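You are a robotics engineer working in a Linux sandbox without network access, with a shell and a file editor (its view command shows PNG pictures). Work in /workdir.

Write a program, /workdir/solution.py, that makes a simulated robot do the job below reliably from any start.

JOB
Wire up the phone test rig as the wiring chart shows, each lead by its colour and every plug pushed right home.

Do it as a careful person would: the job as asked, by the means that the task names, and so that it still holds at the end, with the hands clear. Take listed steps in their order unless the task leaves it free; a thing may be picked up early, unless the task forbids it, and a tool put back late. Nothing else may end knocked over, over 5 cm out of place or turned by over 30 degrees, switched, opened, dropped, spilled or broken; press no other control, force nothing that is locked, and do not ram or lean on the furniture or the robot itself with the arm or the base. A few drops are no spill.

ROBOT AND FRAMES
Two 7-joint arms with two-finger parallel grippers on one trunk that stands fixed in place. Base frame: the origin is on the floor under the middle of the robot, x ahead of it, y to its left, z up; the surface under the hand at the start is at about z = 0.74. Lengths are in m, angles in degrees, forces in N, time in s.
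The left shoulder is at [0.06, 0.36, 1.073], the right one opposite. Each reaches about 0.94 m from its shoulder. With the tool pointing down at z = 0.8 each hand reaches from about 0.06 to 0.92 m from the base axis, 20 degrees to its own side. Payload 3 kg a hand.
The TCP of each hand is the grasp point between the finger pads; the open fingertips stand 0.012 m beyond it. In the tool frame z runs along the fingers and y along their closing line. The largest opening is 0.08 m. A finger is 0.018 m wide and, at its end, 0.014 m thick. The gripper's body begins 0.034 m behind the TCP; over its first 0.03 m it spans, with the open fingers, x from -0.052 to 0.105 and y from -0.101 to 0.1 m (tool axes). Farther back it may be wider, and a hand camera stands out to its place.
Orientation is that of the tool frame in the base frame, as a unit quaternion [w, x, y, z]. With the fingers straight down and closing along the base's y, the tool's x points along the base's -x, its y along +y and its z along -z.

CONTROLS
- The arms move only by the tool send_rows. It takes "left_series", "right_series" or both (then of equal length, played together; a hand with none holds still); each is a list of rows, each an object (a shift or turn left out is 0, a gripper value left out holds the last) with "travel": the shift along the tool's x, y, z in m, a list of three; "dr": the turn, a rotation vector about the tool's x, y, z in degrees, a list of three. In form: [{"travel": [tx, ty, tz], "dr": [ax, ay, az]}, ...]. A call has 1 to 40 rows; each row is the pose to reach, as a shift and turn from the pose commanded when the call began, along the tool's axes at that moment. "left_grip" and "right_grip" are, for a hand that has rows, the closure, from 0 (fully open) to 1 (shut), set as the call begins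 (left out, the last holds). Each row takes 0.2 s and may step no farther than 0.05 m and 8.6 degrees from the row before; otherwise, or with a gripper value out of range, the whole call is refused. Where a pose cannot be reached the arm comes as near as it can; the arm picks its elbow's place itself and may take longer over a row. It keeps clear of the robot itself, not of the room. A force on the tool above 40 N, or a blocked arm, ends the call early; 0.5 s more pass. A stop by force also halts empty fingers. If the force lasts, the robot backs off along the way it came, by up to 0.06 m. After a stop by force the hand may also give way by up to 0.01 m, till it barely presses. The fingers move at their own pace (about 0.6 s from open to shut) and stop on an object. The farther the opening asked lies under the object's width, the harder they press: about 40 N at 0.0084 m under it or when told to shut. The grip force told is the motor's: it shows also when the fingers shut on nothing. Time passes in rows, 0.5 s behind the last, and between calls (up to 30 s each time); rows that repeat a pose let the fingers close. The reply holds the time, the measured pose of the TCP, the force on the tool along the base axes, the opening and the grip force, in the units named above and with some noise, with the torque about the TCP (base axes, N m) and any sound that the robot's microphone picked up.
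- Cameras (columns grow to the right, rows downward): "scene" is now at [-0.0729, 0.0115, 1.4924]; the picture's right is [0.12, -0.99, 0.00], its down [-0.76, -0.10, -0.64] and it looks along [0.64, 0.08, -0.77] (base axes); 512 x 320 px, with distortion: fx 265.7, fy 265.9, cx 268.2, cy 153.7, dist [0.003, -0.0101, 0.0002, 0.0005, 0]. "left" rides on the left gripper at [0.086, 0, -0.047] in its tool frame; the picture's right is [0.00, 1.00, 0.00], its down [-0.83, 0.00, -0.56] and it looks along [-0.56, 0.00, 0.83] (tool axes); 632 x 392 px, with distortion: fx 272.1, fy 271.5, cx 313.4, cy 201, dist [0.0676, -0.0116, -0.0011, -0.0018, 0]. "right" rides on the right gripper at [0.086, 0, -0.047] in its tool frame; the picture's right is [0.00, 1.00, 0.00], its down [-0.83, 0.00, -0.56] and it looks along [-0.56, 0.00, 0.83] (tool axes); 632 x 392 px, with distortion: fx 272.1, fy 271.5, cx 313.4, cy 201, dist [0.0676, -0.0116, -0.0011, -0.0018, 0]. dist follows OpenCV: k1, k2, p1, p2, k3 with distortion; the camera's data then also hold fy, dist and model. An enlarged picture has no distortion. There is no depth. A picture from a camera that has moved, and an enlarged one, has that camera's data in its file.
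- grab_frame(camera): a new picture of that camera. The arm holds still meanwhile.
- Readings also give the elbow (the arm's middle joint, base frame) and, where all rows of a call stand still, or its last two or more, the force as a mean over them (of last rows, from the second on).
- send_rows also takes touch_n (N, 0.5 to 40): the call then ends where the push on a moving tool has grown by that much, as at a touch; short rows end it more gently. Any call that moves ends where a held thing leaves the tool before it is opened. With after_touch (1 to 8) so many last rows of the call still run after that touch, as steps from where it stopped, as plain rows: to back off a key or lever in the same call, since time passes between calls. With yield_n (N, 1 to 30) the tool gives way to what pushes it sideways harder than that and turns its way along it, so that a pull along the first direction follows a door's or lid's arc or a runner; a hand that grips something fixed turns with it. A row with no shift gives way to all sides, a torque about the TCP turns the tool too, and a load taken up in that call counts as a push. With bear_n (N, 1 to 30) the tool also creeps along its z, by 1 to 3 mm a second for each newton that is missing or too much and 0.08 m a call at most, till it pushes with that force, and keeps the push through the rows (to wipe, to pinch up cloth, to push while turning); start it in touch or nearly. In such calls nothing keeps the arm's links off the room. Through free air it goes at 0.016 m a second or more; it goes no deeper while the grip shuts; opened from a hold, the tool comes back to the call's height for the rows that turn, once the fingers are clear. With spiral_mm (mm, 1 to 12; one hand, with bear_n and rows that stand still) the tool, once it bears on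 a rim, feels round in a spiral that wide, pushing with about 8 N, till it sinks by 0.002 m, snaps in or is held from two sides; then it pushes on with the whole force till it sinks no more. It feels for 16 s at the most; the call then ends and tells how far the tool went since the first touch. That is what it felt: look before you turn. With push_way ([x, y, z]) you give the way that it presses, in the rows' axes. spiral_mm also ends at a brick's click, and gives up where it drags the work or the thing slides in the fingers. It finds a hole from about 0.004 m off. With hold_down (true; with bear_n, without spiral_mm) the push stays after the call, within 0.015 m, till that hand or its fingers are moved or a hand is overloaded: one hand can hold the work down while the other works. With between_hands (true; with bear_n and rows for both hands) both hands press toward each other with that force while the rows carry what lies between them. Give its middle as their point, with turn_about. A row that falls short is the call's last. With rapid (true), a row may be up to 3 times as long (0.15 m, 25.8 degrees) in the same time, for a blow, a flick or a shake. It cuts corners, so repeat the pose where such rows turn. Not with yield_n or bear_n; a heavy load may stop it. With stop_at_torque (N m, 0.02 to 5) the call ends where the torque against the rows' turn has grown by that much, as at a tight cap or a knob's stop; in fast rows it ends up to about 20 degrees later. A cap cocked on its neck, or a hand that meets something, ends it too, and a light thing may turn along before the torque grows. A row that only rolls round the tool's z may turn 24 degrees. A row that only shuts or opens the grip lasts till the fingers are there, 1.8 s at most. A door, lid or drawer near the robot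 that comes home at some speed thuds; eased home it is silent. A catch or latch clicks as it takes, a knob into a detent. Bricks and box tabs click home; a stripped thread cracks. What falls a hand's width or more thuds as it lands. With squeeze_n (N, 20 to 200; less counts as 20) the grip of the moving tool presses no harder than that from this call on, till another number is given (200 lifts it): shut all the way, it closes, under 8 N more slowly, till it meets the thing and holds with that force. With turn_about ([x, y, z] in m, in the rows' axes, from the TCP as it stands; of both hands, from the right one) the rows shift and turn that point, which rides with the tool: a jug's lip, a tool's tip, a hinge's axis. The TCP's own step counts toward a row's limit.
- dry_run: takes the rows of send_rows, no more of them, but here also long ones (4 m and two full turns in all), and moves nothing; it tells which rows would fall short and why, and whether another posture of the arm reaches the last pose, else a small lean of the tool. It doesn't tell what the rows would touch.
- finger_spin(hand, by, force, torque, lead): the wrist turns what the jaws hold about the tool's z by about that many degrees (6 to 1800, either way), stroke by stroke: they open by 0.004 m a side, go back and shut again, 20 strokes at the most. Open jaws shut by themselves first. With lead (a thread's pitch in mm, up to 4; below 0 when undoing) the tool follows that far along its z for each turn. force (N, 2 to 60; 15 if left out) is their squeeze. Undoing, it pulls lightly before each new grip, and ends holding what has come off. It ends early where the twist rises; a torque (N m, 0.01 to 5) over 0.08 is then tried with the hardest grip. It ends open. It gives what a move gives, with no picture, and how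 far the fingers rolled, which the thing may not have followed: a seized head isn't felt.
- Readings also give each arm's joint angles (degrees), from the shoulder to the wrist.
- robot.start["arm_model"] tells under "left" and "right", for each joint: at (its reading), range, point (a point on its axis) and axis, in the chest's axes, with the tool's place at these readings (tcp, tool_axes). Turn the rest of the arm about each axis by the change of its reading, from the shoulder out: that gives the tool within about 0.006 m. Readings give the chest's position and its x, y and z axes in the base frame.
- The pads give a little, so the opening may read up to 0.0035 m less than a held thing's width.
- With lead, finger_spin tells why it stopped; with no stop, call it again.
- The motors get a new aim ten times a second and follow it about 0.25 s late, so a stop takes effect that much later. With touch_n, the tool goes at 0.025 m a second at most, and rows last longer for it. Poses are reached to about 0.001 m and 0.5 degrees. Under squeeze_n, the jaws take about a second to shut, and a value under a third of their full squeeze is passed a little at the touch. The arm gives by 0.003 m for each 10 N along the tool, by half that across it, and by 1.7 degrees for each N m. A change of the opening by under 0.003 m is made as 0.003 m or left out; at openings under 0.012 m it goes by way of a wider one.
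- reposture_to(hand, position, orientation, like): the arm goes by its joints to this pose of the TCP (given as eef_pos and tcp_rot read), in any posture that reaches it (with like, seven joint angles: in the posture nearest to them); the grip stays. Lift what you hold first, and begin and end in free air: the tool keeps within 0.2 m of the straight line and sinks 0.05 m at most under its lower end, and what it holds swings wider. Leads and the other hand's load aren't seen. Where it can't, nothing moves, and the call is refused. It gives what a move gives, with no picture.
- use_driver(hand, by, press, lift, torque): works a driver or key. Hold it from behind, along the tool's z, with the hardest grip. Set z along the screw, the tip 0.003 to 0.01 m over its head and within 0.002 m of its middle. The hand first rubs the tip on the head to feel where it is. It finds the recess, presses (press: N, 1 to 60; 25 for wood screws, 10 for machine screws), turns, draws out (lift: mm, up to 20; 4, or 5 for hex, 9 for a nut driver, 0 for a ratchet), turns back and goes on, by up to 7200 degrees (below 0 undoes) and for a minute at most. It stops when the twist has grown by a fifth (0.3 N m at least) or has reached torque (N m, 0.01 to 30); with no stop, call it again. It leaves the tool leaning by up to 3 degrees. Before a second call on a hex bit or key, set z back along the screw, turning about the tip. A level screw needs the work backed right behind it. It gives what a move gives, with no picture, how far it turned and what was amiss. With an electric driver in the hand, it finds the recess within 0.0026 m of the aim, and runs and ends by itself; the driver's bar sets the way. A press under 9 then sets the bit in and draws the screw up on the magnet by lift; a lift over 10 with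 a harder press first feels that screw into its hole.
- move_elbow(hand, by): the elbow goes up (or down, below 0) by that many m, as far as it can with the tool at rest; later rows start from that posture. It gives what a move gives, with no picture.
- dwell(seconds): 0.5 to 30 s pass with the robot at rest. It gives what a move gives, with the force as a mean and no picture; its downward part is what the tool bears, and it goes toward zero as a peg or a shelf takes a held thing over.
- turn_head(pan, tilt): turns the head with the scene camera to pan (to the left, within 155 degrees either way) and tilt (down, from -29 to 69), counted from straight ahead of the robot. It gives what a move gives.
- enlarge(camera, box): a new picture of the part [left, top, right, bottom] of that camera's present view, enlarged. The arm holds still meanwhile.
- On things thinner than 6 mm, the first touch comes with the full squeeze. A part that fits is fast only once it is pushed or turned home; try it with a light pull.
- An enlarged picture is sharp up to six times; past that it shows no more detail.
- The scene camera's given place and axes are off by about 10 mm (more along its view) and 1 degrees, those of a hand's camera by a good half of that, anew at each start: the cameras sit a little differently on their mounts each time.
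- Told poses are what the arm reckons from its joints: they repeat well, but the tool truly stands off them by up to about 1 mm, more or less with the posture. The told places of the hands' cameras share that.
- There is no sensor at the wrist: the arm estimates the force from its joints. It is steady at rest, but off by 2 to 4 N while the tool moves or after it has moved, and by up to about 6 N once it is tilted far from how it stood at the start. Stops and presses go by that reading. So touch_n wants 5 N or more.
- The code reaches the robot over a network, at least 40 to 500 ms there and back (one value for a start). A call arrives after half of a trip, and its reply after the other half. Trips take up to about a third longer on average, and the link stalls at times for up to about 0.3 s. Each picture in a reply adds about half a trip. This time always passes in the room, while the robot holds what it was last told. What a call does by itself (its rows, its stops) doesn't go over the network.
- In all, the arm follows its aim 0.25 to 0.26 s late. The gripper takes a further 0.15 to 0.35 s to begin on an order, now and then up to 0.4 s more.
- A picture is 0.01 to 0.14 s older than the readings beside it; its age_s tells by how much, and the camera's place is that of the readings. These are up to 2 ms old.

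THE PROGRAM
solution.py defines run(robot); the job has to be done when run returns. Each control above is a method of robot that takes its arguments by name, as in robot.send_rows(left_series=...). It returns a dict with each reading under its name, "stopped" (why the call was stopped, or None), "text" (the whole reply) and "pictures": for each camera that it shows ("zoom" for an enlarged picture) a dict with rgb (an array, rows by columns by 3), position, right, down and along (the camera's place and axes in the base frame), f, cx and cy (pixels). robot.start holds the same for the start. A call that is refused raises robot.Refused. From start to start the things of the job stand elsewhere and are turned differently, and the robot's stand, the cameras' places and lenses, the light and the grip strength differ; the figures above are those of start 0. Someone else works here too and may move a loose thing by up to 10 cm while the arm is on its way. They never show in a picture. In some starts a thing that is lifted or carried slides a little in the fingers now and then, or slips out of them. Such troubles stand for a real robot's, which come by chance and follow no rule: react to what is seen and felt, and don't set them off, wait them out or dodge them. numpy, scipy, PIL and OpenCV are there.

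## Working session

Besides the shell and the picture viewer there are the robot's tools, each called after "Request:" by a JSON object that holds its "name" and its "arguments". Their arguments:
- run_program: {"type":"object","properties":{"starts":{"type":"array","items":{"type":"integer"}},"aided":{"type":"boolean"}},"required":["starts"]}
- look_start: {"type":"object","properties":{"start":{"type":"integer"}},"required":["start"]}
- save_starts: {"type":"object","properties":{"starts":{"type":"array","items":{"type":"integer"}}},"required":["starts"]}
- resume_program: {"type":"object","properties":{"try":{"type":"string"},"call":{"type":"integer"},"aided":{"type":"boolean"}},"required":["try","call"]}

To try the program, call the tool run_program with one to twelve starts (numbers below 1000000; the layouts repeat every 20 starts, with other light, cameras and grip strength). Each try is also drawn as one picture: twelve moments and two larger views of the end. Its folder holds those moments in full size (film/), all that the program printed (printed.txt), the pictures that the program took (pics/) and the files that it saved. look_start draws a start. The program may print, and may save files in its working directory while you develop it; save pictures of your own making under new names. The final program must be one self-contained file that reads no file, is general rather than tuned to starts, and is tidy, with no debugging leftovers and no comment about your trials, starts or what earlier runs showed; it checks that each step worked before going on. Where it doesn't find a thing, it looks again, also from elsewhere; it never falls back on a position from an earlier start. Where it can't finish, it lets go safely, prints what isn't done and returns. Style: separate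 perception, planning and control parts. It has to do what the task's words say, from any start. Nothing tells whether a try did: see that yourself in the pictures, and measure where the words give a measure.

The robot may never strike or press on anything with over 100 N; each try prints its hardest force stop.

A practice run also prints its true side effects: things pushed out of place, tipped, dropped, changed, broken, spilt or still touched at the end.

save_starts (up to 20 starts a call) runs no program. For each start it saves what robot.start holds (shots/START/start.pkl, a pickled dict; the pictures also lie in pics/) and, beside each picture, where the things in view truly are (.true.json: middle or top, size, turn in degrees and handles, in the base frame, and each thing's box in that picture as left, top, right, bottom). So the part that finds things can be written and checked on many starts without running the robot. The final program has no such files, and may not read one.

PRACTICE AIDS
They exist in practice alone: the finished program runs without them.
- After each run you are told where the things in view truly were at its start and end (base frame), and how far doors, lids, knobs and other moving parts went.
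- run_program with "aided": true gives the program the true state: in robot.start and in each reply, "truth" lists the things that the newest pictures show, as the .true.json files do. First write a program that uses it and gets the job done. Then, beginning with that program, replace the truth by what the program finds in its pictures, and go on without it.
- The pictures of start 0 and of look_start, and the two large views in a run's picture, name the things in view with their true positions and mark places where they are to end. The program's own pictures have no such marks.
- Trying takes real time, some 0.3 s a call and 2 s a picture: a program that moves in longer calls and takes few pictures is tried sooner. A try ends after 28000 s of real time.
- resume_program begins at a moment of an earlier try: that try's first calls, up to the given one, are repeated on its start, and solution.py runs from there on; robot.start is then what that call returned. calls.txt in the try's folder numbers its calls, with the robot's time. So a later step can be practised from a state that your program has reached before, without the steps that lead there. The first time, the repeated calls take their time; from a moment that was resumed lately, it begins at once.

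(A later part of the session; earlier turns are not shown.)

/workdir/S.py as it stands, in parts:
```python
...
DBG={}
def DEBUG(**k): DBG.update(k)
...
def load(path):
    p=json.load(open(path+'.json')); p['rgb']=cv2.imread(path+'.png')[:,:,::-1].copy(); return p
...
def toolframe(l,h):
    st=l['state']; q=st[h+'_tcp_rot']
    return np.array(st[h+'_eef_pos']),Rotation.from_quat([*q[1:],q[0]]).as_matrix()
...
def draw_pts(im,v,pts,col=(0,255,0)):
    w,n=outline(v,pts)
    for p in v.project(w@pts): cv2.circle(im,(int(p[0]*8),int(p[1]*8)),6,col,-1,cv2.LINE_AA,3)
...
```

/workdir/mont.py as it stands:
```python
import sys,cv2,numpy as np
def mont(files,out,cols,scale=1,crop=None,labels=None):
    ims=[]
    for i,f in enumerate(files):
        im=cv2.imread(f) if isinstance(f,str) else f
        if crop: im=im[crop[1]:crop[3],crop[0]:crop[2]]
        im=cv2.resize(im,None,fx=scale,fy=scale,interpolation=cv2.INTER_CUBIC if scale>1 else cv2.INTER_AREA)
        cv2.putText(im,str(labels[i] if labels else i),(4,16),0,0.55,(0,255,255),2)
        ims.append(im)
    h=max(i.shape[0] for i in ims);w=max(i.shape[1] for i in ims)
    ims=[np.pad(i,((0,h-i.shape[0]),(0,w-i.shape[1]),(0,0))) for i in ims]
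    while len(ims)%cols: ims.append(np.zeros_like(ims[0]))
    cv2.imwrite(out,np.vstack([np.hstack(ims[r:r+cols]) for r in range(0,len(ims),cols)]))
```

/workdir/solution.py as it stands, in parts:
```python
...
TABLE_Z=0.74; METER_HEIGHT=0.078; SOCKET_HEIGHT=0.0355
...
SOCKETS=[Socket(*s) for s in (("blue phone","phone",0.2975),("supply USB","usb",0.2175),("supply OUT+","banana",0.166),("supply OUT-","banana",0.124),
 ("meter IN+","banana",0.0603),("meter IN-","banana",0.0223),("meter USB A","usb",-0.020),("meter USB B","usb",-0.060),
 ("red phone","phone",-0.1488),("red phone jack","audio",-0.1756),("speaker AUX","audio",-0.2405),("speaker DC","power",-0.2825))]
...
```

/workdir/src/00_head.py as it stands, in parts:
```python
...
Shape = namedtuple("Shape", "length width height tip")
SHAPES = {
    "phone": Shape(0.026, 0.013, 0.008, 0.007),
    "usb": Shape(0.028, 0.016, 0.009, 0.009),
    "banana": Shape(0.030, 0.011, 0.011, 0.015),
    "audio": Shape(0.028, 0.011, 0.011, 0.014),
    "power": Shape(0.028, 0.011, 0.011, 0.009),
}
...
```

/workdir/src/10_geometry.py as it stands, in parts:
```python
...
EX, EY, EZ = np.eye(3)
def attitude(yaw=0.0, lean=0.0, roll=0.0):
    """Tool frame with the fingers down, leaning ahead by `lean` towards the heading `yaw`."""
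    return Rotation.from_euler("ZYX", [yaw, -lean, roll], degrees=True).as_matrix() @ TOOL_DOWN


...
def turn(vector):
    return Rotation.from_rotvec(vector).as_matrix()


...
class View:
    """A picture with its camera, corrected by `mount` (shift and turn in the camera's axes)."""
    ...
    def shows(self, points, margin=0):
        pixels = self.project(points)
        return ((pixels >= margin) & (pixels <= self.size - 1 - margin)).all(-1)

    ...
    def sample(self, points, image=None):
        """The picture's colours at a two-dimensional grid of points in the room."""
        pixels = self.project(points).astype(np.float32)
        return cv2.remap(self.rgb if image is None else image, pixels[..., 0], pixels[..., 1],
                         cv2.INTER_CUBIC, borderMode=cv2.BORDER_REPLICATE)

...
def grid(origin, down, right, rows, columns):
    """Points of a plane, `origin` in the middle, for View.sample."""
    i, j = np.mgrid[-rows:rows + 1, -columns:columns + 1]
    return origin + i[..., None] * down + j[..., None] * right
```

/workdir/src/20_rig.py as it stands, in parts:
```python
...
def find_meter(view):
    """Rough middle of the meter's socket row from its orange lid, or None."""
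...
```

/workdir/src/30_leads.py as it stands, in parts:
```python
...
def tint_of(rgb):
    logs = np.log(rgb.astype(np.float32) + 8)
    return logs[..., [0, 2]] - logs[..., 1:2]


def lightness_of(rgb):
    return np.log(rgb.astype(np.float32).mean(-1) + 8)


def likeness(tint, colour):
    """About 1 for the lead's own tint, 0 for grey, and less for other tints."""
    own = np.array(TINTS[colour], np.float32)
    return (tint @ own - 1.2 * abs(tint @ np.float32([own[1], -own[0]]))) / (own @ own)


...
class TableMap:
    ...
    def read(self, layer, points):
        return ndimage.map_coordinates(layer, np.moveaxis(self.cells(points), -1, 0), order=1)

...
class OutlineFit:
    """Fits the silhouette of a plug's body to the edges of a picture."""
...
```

View /workdir/tmp/a.png

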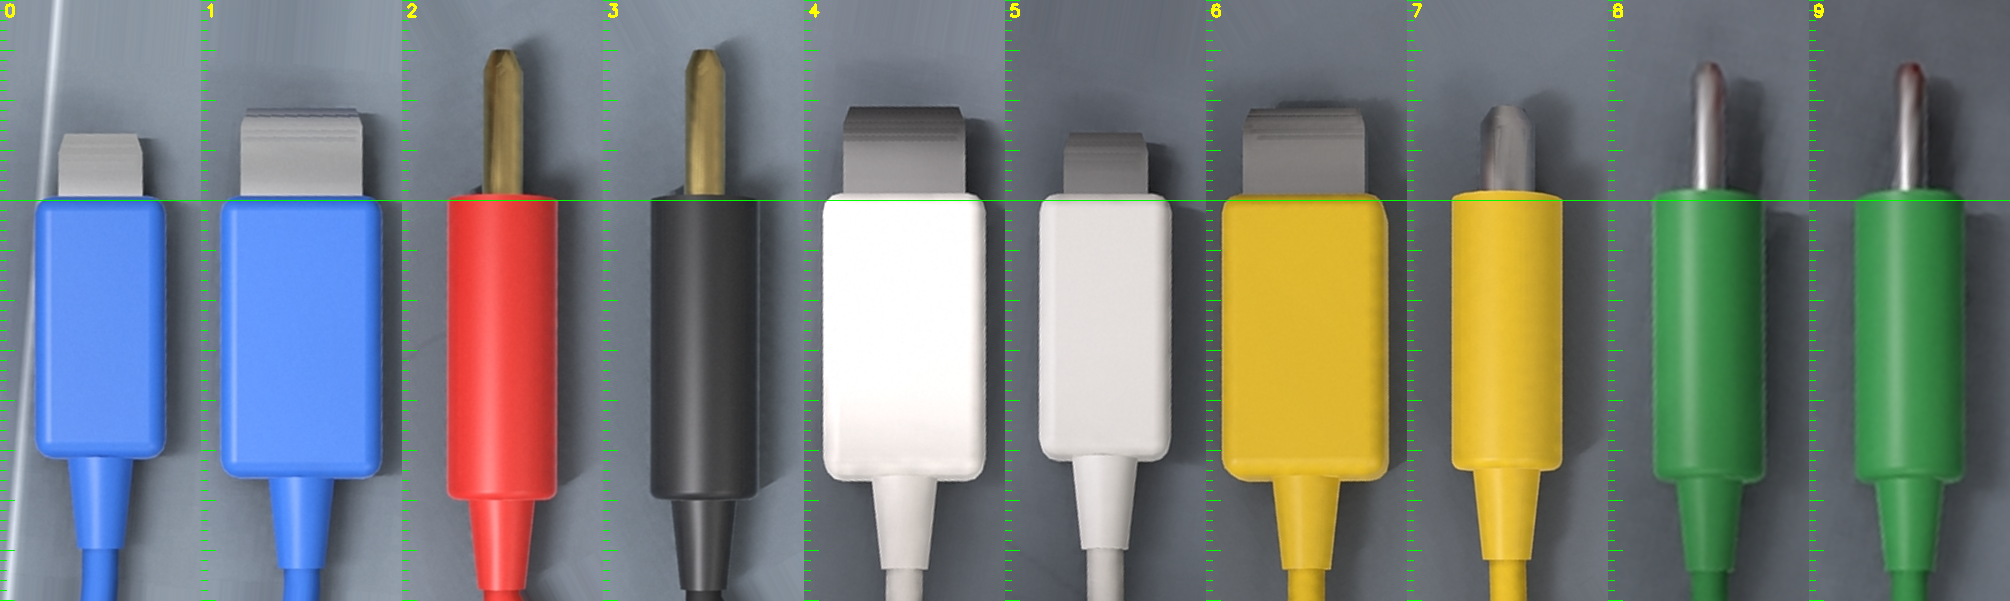

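```bash
cd /workdir && python3 - <<'E'
import re
s=open('src/00_head.py').read()
s=s.replace('''    "phone": Shape(0.026, 0.013, 0.008, 0.007),
    "usb": Shape(0.028, 0.016, 0.009, 0.009),
    "banana": Shape(0.030, 0.011, 0.011, 0.015),
    "audio": Shape(0.028, 0.011, 0.011, 0.014),
    "power": Shape(0.028, 0.011, 0.011, 0.009),''','''    "phone": Shape(0.0258, 0.0129, 0.008, 0.0067),
    "usb": Shape(0.0277, 0.0159, 0.009, 0.0092),
    "banana": Shape(0.030, 0.0108, 0.0108, 0.015),
    "audio": Shape(0.028, 0.0108, 0.0108, 0.014),
    "power": Shape(0.027, 0.0108, 0.0108, 0.0095),''')
open('src/00_head.py','w').write(s)
E
cat > t11.py <<'E'
from S import *
ims=[]
for run in ('007_start1',):
  L=pickle.load(open(f'runs/{run}/log.pkl','rb'))
  for i,l in enumerate(L):
    if not l['tag'].startswith(('held','before')): continue
    h=l['cam']; v=View(l['pic'],l['mount']); T,R=toolframe(l,h)
    c,k=[('blue','usb'),('blue','phone'),('black','banana'),('yellow','power'),('green','audio')][(i>12)+(i>20)+(i>28)+(i>40)]
    sh=SHAPES[k]; A=R@attitude(0,28).T
    front=np.array([0.020,0,sh.height/2-0.0155])
    def place(points,x):
        piv=np.array([-0.02,0,0])
        return T+(front+x[:3]+piv+(points-piv)@turn(-np.radians(x[3])*EY).T)@A.T
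    t0=time.time(); F=OutlineFit(v,c,k,True)
    res=[F.run(place,[0,0,0,p],[0.005,0.002,0.004,9],steps=13) for p in (0,-12,12)]
    x,q=max(res,key=lambda r:r[1])
    tr=[t for t in l['truth'] if t['name']==f'{c} {k} plug' and np.linalg.norm(t['centre']-T)<0.04]
    s=''
    if tr: t=tr[0]; s=f"true centre {(A.T@(t['centre']-T))*1000} tilt {t['tilt']}"
    cen=A.T@(place(np.array([sh.tip-(0.009+sh.length+sh.tip)/2,0,0]),x)-T)
    print(i,l['tag'],c,k,np.round(x*[1000,1000,1000,1],1),[round(r[1],2) for r in res],'centre',np.round(cen*1000,1),s,round(time.time()-t0,1))
    im=v.rgb[...,::-1].copy(); draw_pts(im,v,place(F.points,x)); ims.append(im[::-1,::-1][:,120:520].copy())
mont(ims,'tmp/a.png',4,1)
E
python3 t11.py
```

```text
6 held0 blue usb [ 0.4  0.6 -0.7 -0.2] [0.78, 0.72, 0.53] centre [  6.6   0.6 -11.7] true centre [  6.905    0.0255 -10.4202] tilt 90 0.4
7 held blue usb [ 1.4  0.3 -1.   0.4] [0.77, 0.7, 0.59] centre [  7.7   0.3 -11.9] true centre [  6.8078  -0.1351 -10.9058] tilt 90 0.3
8 before blue usb [ 0.2  0.4 -0.9  0.7] [0.63, 0.58, 0.55] centre [  6.5   0.4 -11.9] true centre [  6.7444  -0.1832 -10.9731] tilt 90 0.3
9 before2 blue usb [-0.2  0.4 -1.  -8. ] [0.65, 0.65, 0.58] centre [  6.    0.4 -12.9] true centre [  6.1747  -0.4823 -11.015 ] tilt 85 0.3
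14 held0 blue phone [-0.   0.6 -1.8 -9.9] [0.78, 0.86, 0.69] centre [  5.8   0.6 -14.4] true centre [  4.7265  -0.8971 -12.0998] tilt 90 0.3
15 held blue phone [  0.2   0.6  -1.8 -10.2] [0.81, 0.85, 0.53] centre [  6.    0.6 -14.4] true centre [  5.3613  -0.8175 -12.1999] tilt 90 0.3
16 before blue phone [ 0.8  0.4 -1.7 -7.4] [0.59, 0.63, 0.54] centre [  6.7   0.5 -14. ] true centre [  5.4484  -0.4518 -11.9763] tilt 90 0.3
17 before2 blue phone [ 1.3  0.6 -2.  -7.4] [0.56, 0.61, 0.53] centre [  7.2   0.6 -14.2] true centre [  6.2972  -0.3175 -11.0011] tilt 96 0.3
22 held0 black banana [  1.6   0.8  -3.5 -10.9] [0.63, 0.63, 0.43] centre [  9.5   0.8 -15.1] true centre [  6.4511  -0.0643 -11.1991] tilt 90 0.3
23 held black banana [-2.2  0.8 -1.9 -7.8] [0.66, 0.51, 0.43] centre [  5.8   0.8 -13. ] true centre [ 6.1339  0.0716 -9.897 ] tilt 90 0.3
24 before black banana [ 1.1  1.1 -3.  -6.1] [0.52, 0.51, 0.46] centre [  9.    1.1 -13.9] true centre [  6.0951  -0.6534 -10.4997] tilt 90 0.3
25 before2 black banana [1.9 1.7 1.6 5.8] [0.54, 0.48, 0.52] centre [ 9.9  1.7 -7.7] true centre [  2.014   -0.7406 -10.5946] tilt 110 0.3
35 held0 yellow power [-2.6  0.3  0.4 -5.6] [0.82, 0.81, 0.55] centre [  4.1   0.3 -10.4] true centre [ 5.9345  0.0668 -9.4888] tilt 90 0.3
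36 held yellow power [ -1.4   0.    0.1 -11.1] [0.78, 0.82, 0.73] centre [  5.2   0.  -11.3] true centre [ 5.6773 -0.0877 -9.4895] tilt 90 0.3
37 before yellow power [-2.8  0.8  1.5  0.4] [0.83, 0.82, 0.64] centre [ 4.   0.8 -8.5] true centre [ 5.793   0.8001 -9.1044] tilt 90 0.3
38 before2 yellow power [-3.3  0.1  1.2 -4.8] [0.82, 0.82, 0.62] centre [ 3.5  0.1 -9.4] true centre [  4.8962  -0.4045 -10.3016] tilt 85 0.3
```

View /workdir/tmp/a.png

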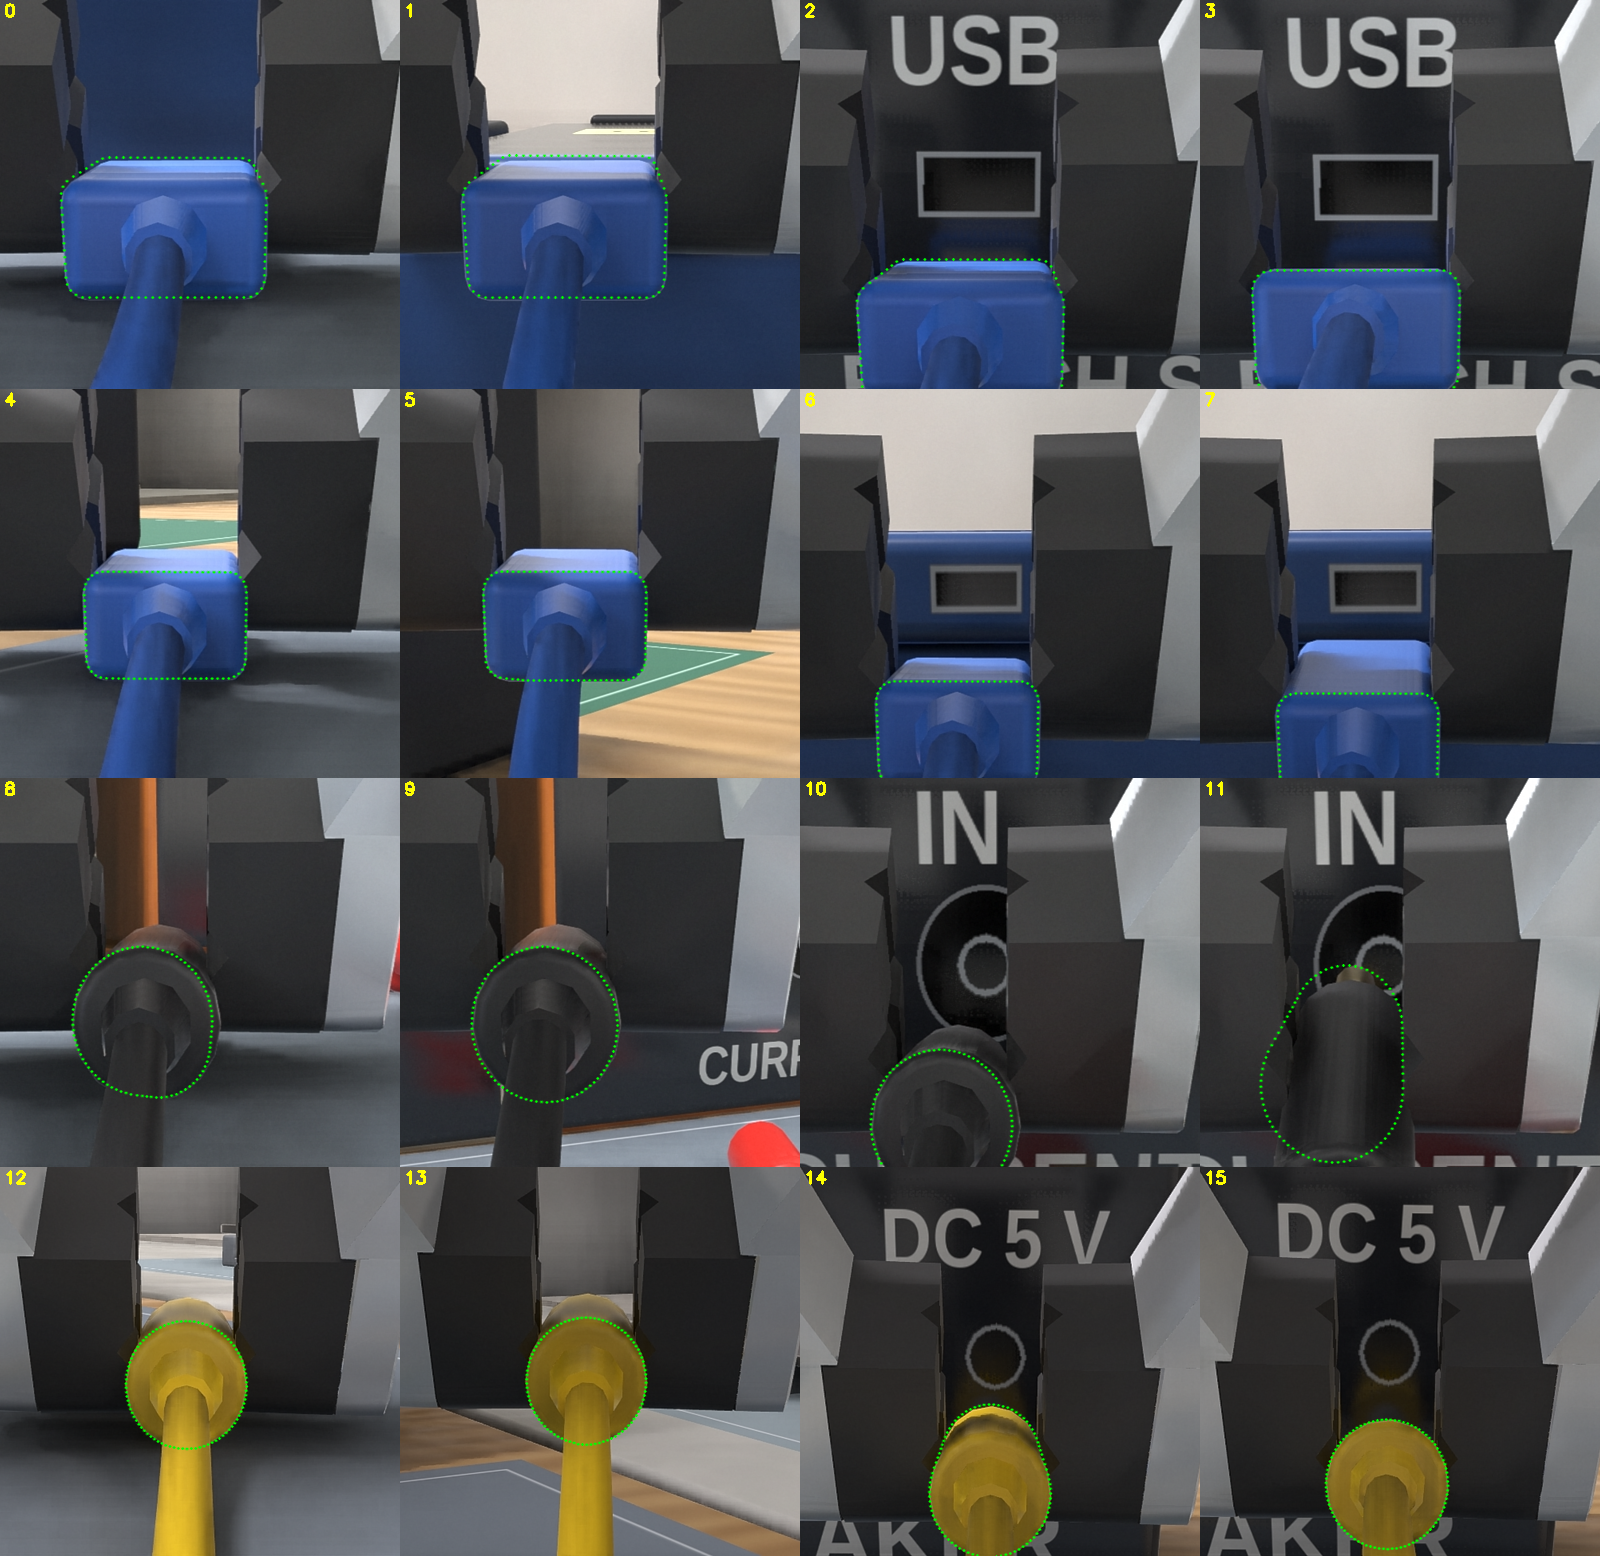

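```bash
cd /workdir && cat > t12.py <<'E'
from S import *
C=pickle.load(open('tmp/cal.pkl','rb'))
L=pickle.load(open('runs/004_start17/log.pkl','rb'))
S=C[17,'left'][1]; ims=[]
for z in (0.74,0.80,0.815):
  for i in (2,9):
    v=View(L[i]['pic'],C[17,'left'][0])
    im=v.sample(grid(np.array([S[0,0],S[0,1]+0.12,z]),-0.0005*EX,-0.0005*EY,280,300))[...,::-1].copy()
    im=(255*(im/255.)**0.6).astype(np.uint8)
    for k in range(0,600,40): cv2.line(im,(k+20,0),(k+20,600),(0,255,0),1); cv2.line(im,(0,k),(600,k),(0,255,0),1)
    cv2.circle(im,(540,280),5,(0,0,255),-1)
    ims.append(im)
mont([ims[i] for i in (0,2,4,1,3,5)],'tmp/a.png',3,1,labels=['.74','.80','.815']*2)
ims=[]
for s in (0,1,3,4,10,17):
    L=pickle.load(open(f'runs/004_start{s}/log.pkl','rb')); v=View(L[1]['pic']); S=C[s,'left'][1]
    ims.append(v.sample(grid(np.array([S[5,0]+0.2,S[5,1]-0.022,0.93]),-0.001*EZ,-0.001*EY,200,320))[...,::-1].copy())
mont(ims,'tmp/b.png',3,1)
E
python3 t12.py
```

```text
(no output)
```

View /workdir/tmp/a.png

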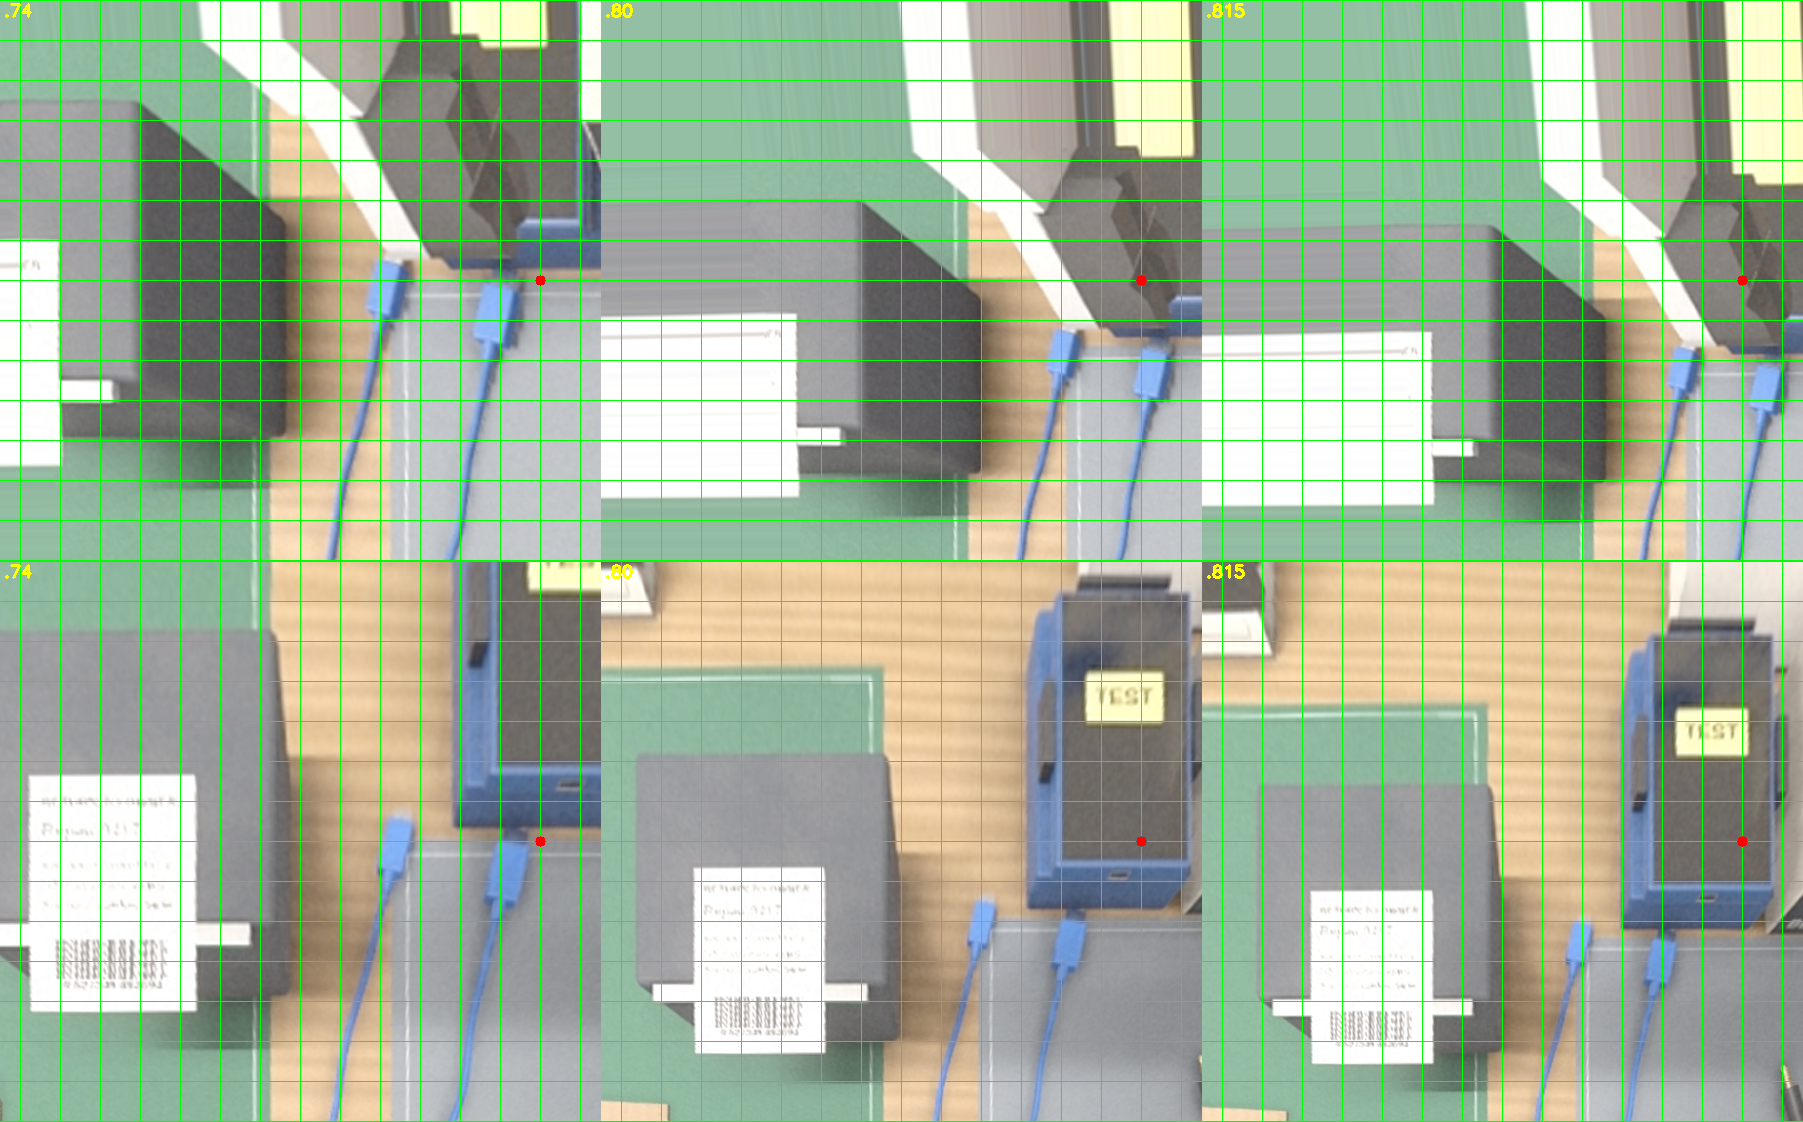

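View /workdir/tmp/b.png

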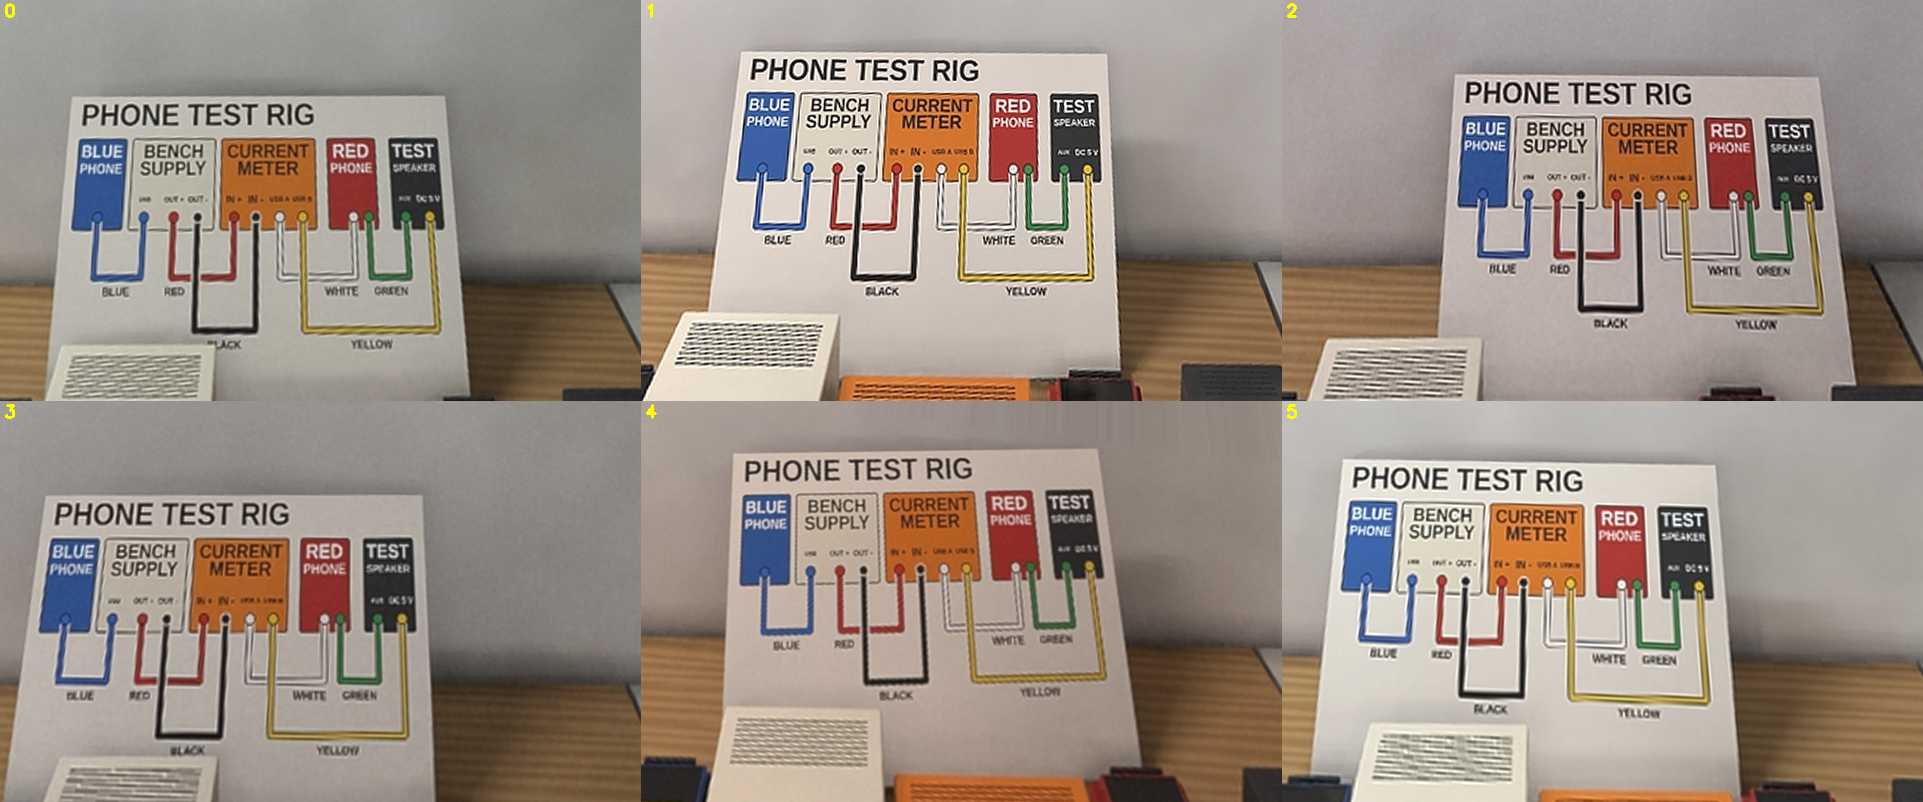

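```bash
cd /workdir && cat > src/25_chart.py <<'E'

# ======================================================================
# Perception: the wiring chart
# ======================================================================

CHART_UP = np.array([np.sin(np.radians(22)), 0.0, np.cos(np.radians(22))])


def chart_place(meter):
    """About where the chart's drawing stands behind the rig."""
    return np.array([meter[0] + 0.28, meter[1], TABLE_Z + 0.16])


def largest_blob(mask):
    """Middle column, lowest row, width and height of the largest solid patch, or None."""
    solid = cv2.morphologyEx(cv2.morphologyEx(mask.astype(np.uint8), cv2.MORPH_CLOSE, np.ones((7, 3))),
                             cv2.MORPH_OPEN, np.ones((13, 25)))
    count, labels, stats, _ = cv2.connectedComponentsWithStats(solid)
    if count < 2:
        return None
    best = 1 + stats[1:, 4].argmax()
    left, top, width, height = stats[best, :4]
    foot = np.nonzero(labels[top + height - 13:top + height] == best)[1]
    return np.array([foot.mean(), top + height, width, height])


def read_chart(view, meter):
    """The colour of the wire that the chart draws to each socket, or None where it can't be read."""
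    step = 0.001
    points = grid(chart_place(meter), -step * CHART_UP, -step * EY, 170, 340)
    rgb = view.sample(points)
    tint = tint_of(rgb)
    paper = lightness_of(rgb) > np.percentile(lightness_of(rgb), 85)
    tint -= np.median(tint[paper], 0)
    above_rig = view.shows(points)
    above_rig[250:] = False
    blue, red = (largest_blob((likeness(tint, colour) > 0.55) & above_rig) for colour in ("blue", "red"))
    if blue is None or red is None or not 4.5 < (red[0] - blue[0]) / blue[2] < 6.5:
        return None

    # The drawing is to scale: the two phones' boxes stand over their sockets.
    along = (red[:2] - blue[:2]) / (SOCKETS[0].offset - SOCKETS[8].offset)
    down = np.array([-along[1], along[0]])
    shares = []
    for socket in SOCKETS:
        wire = grid(blue[:2] + (SOCKETS[0].offset - socket.offset) * along + 0.025 * down, 0.002 * down, 0.001 * along, 6, 9)
        across = cv2.remap(rgb, *np.moveaxis(wire.astype(np.float32), -1, 0), cv2.INTER_LINEAR).mean(0)
        across = ndimage.uniform_filter1d(across, 4, axis=0)
        wire_tint = tint_of(across) - np.median(tint_of(rgb)[paper], 0)
        share = {colour: min(likeness(wire_tint, colour).max(), 1.0) for colour in TINTS}
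        darkness = np.log((across.max() + 8) / (across.max(1).min() + 8))
        plain = 1 - max(share.values()) / 0.7
        share["black"], share["white"] = min(darkness, plain), min(1.2 - darkness, plain)
        shares.append([share[colour] for colour in COLOURS])

    # Each lead has two ends.
    ends = np.repeat(shares, 2, axis=1)
    sockets, picks = linear_sum_assignment(-ends)
    DEBUG(chart=np.array(shares), rgb=rgb)
    return [COLOURS[pick // 2] for pick in picks] if ends[sockets, picks].min() > 0.25 else None
E
cat > t12.py <<'E'
from S import *
ims=[]
for s in (0,1,3,4,10,17):
    L=pickle.load(open(f'runs/004_start{s}/log.pkl','rb')); m=find_meter(View(L[0]['pic']))
    for k in (1,0):
        v=View(L[k]['pic']); DBG.clear()
        r=read_chart(v,m); sh=np.sort(DBG.get('chart',np.zeros((12,6))),1)
        print(s,k,r and ' '.join(r),sh[:,-1].min().round(2),(sh[:,-1]-sh[:,-2]).min().round(2))
        if k==1: ims.append(v.sample(grid(chart_place(m),-0.001*CHART_UP,-0.001*EY,170,340))[...,::-1].copy())
mont(ims,'tmp/b.png',3,0.9)
E
python3 t12.py
```

```text
0 1 blue blue red black red black white yellow white green green yellow 0.49 0.2
0 0 None 0.61 0.03
1 1 blue blue red black red black white yellow white green green yellow 0.6 0.17
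1 0 None 0.44 0.07
3 1 blue blue red black red black white yellow white green green yellow 0.49 0.2
3 0 None 0.57 0.01
4 1 blue blue red black red black white yellow white green green yellow 0.43 0.06
4 0 None 0.58 0.02
10 1 blue blue red black red black white yellow white green green yellow 0.46 0.11
10 0 None 0.59 0.13
17 1 blue blue red black red black white yellow white green green yellow 0.45 0.1
17 0 None 0.58 0.06
```

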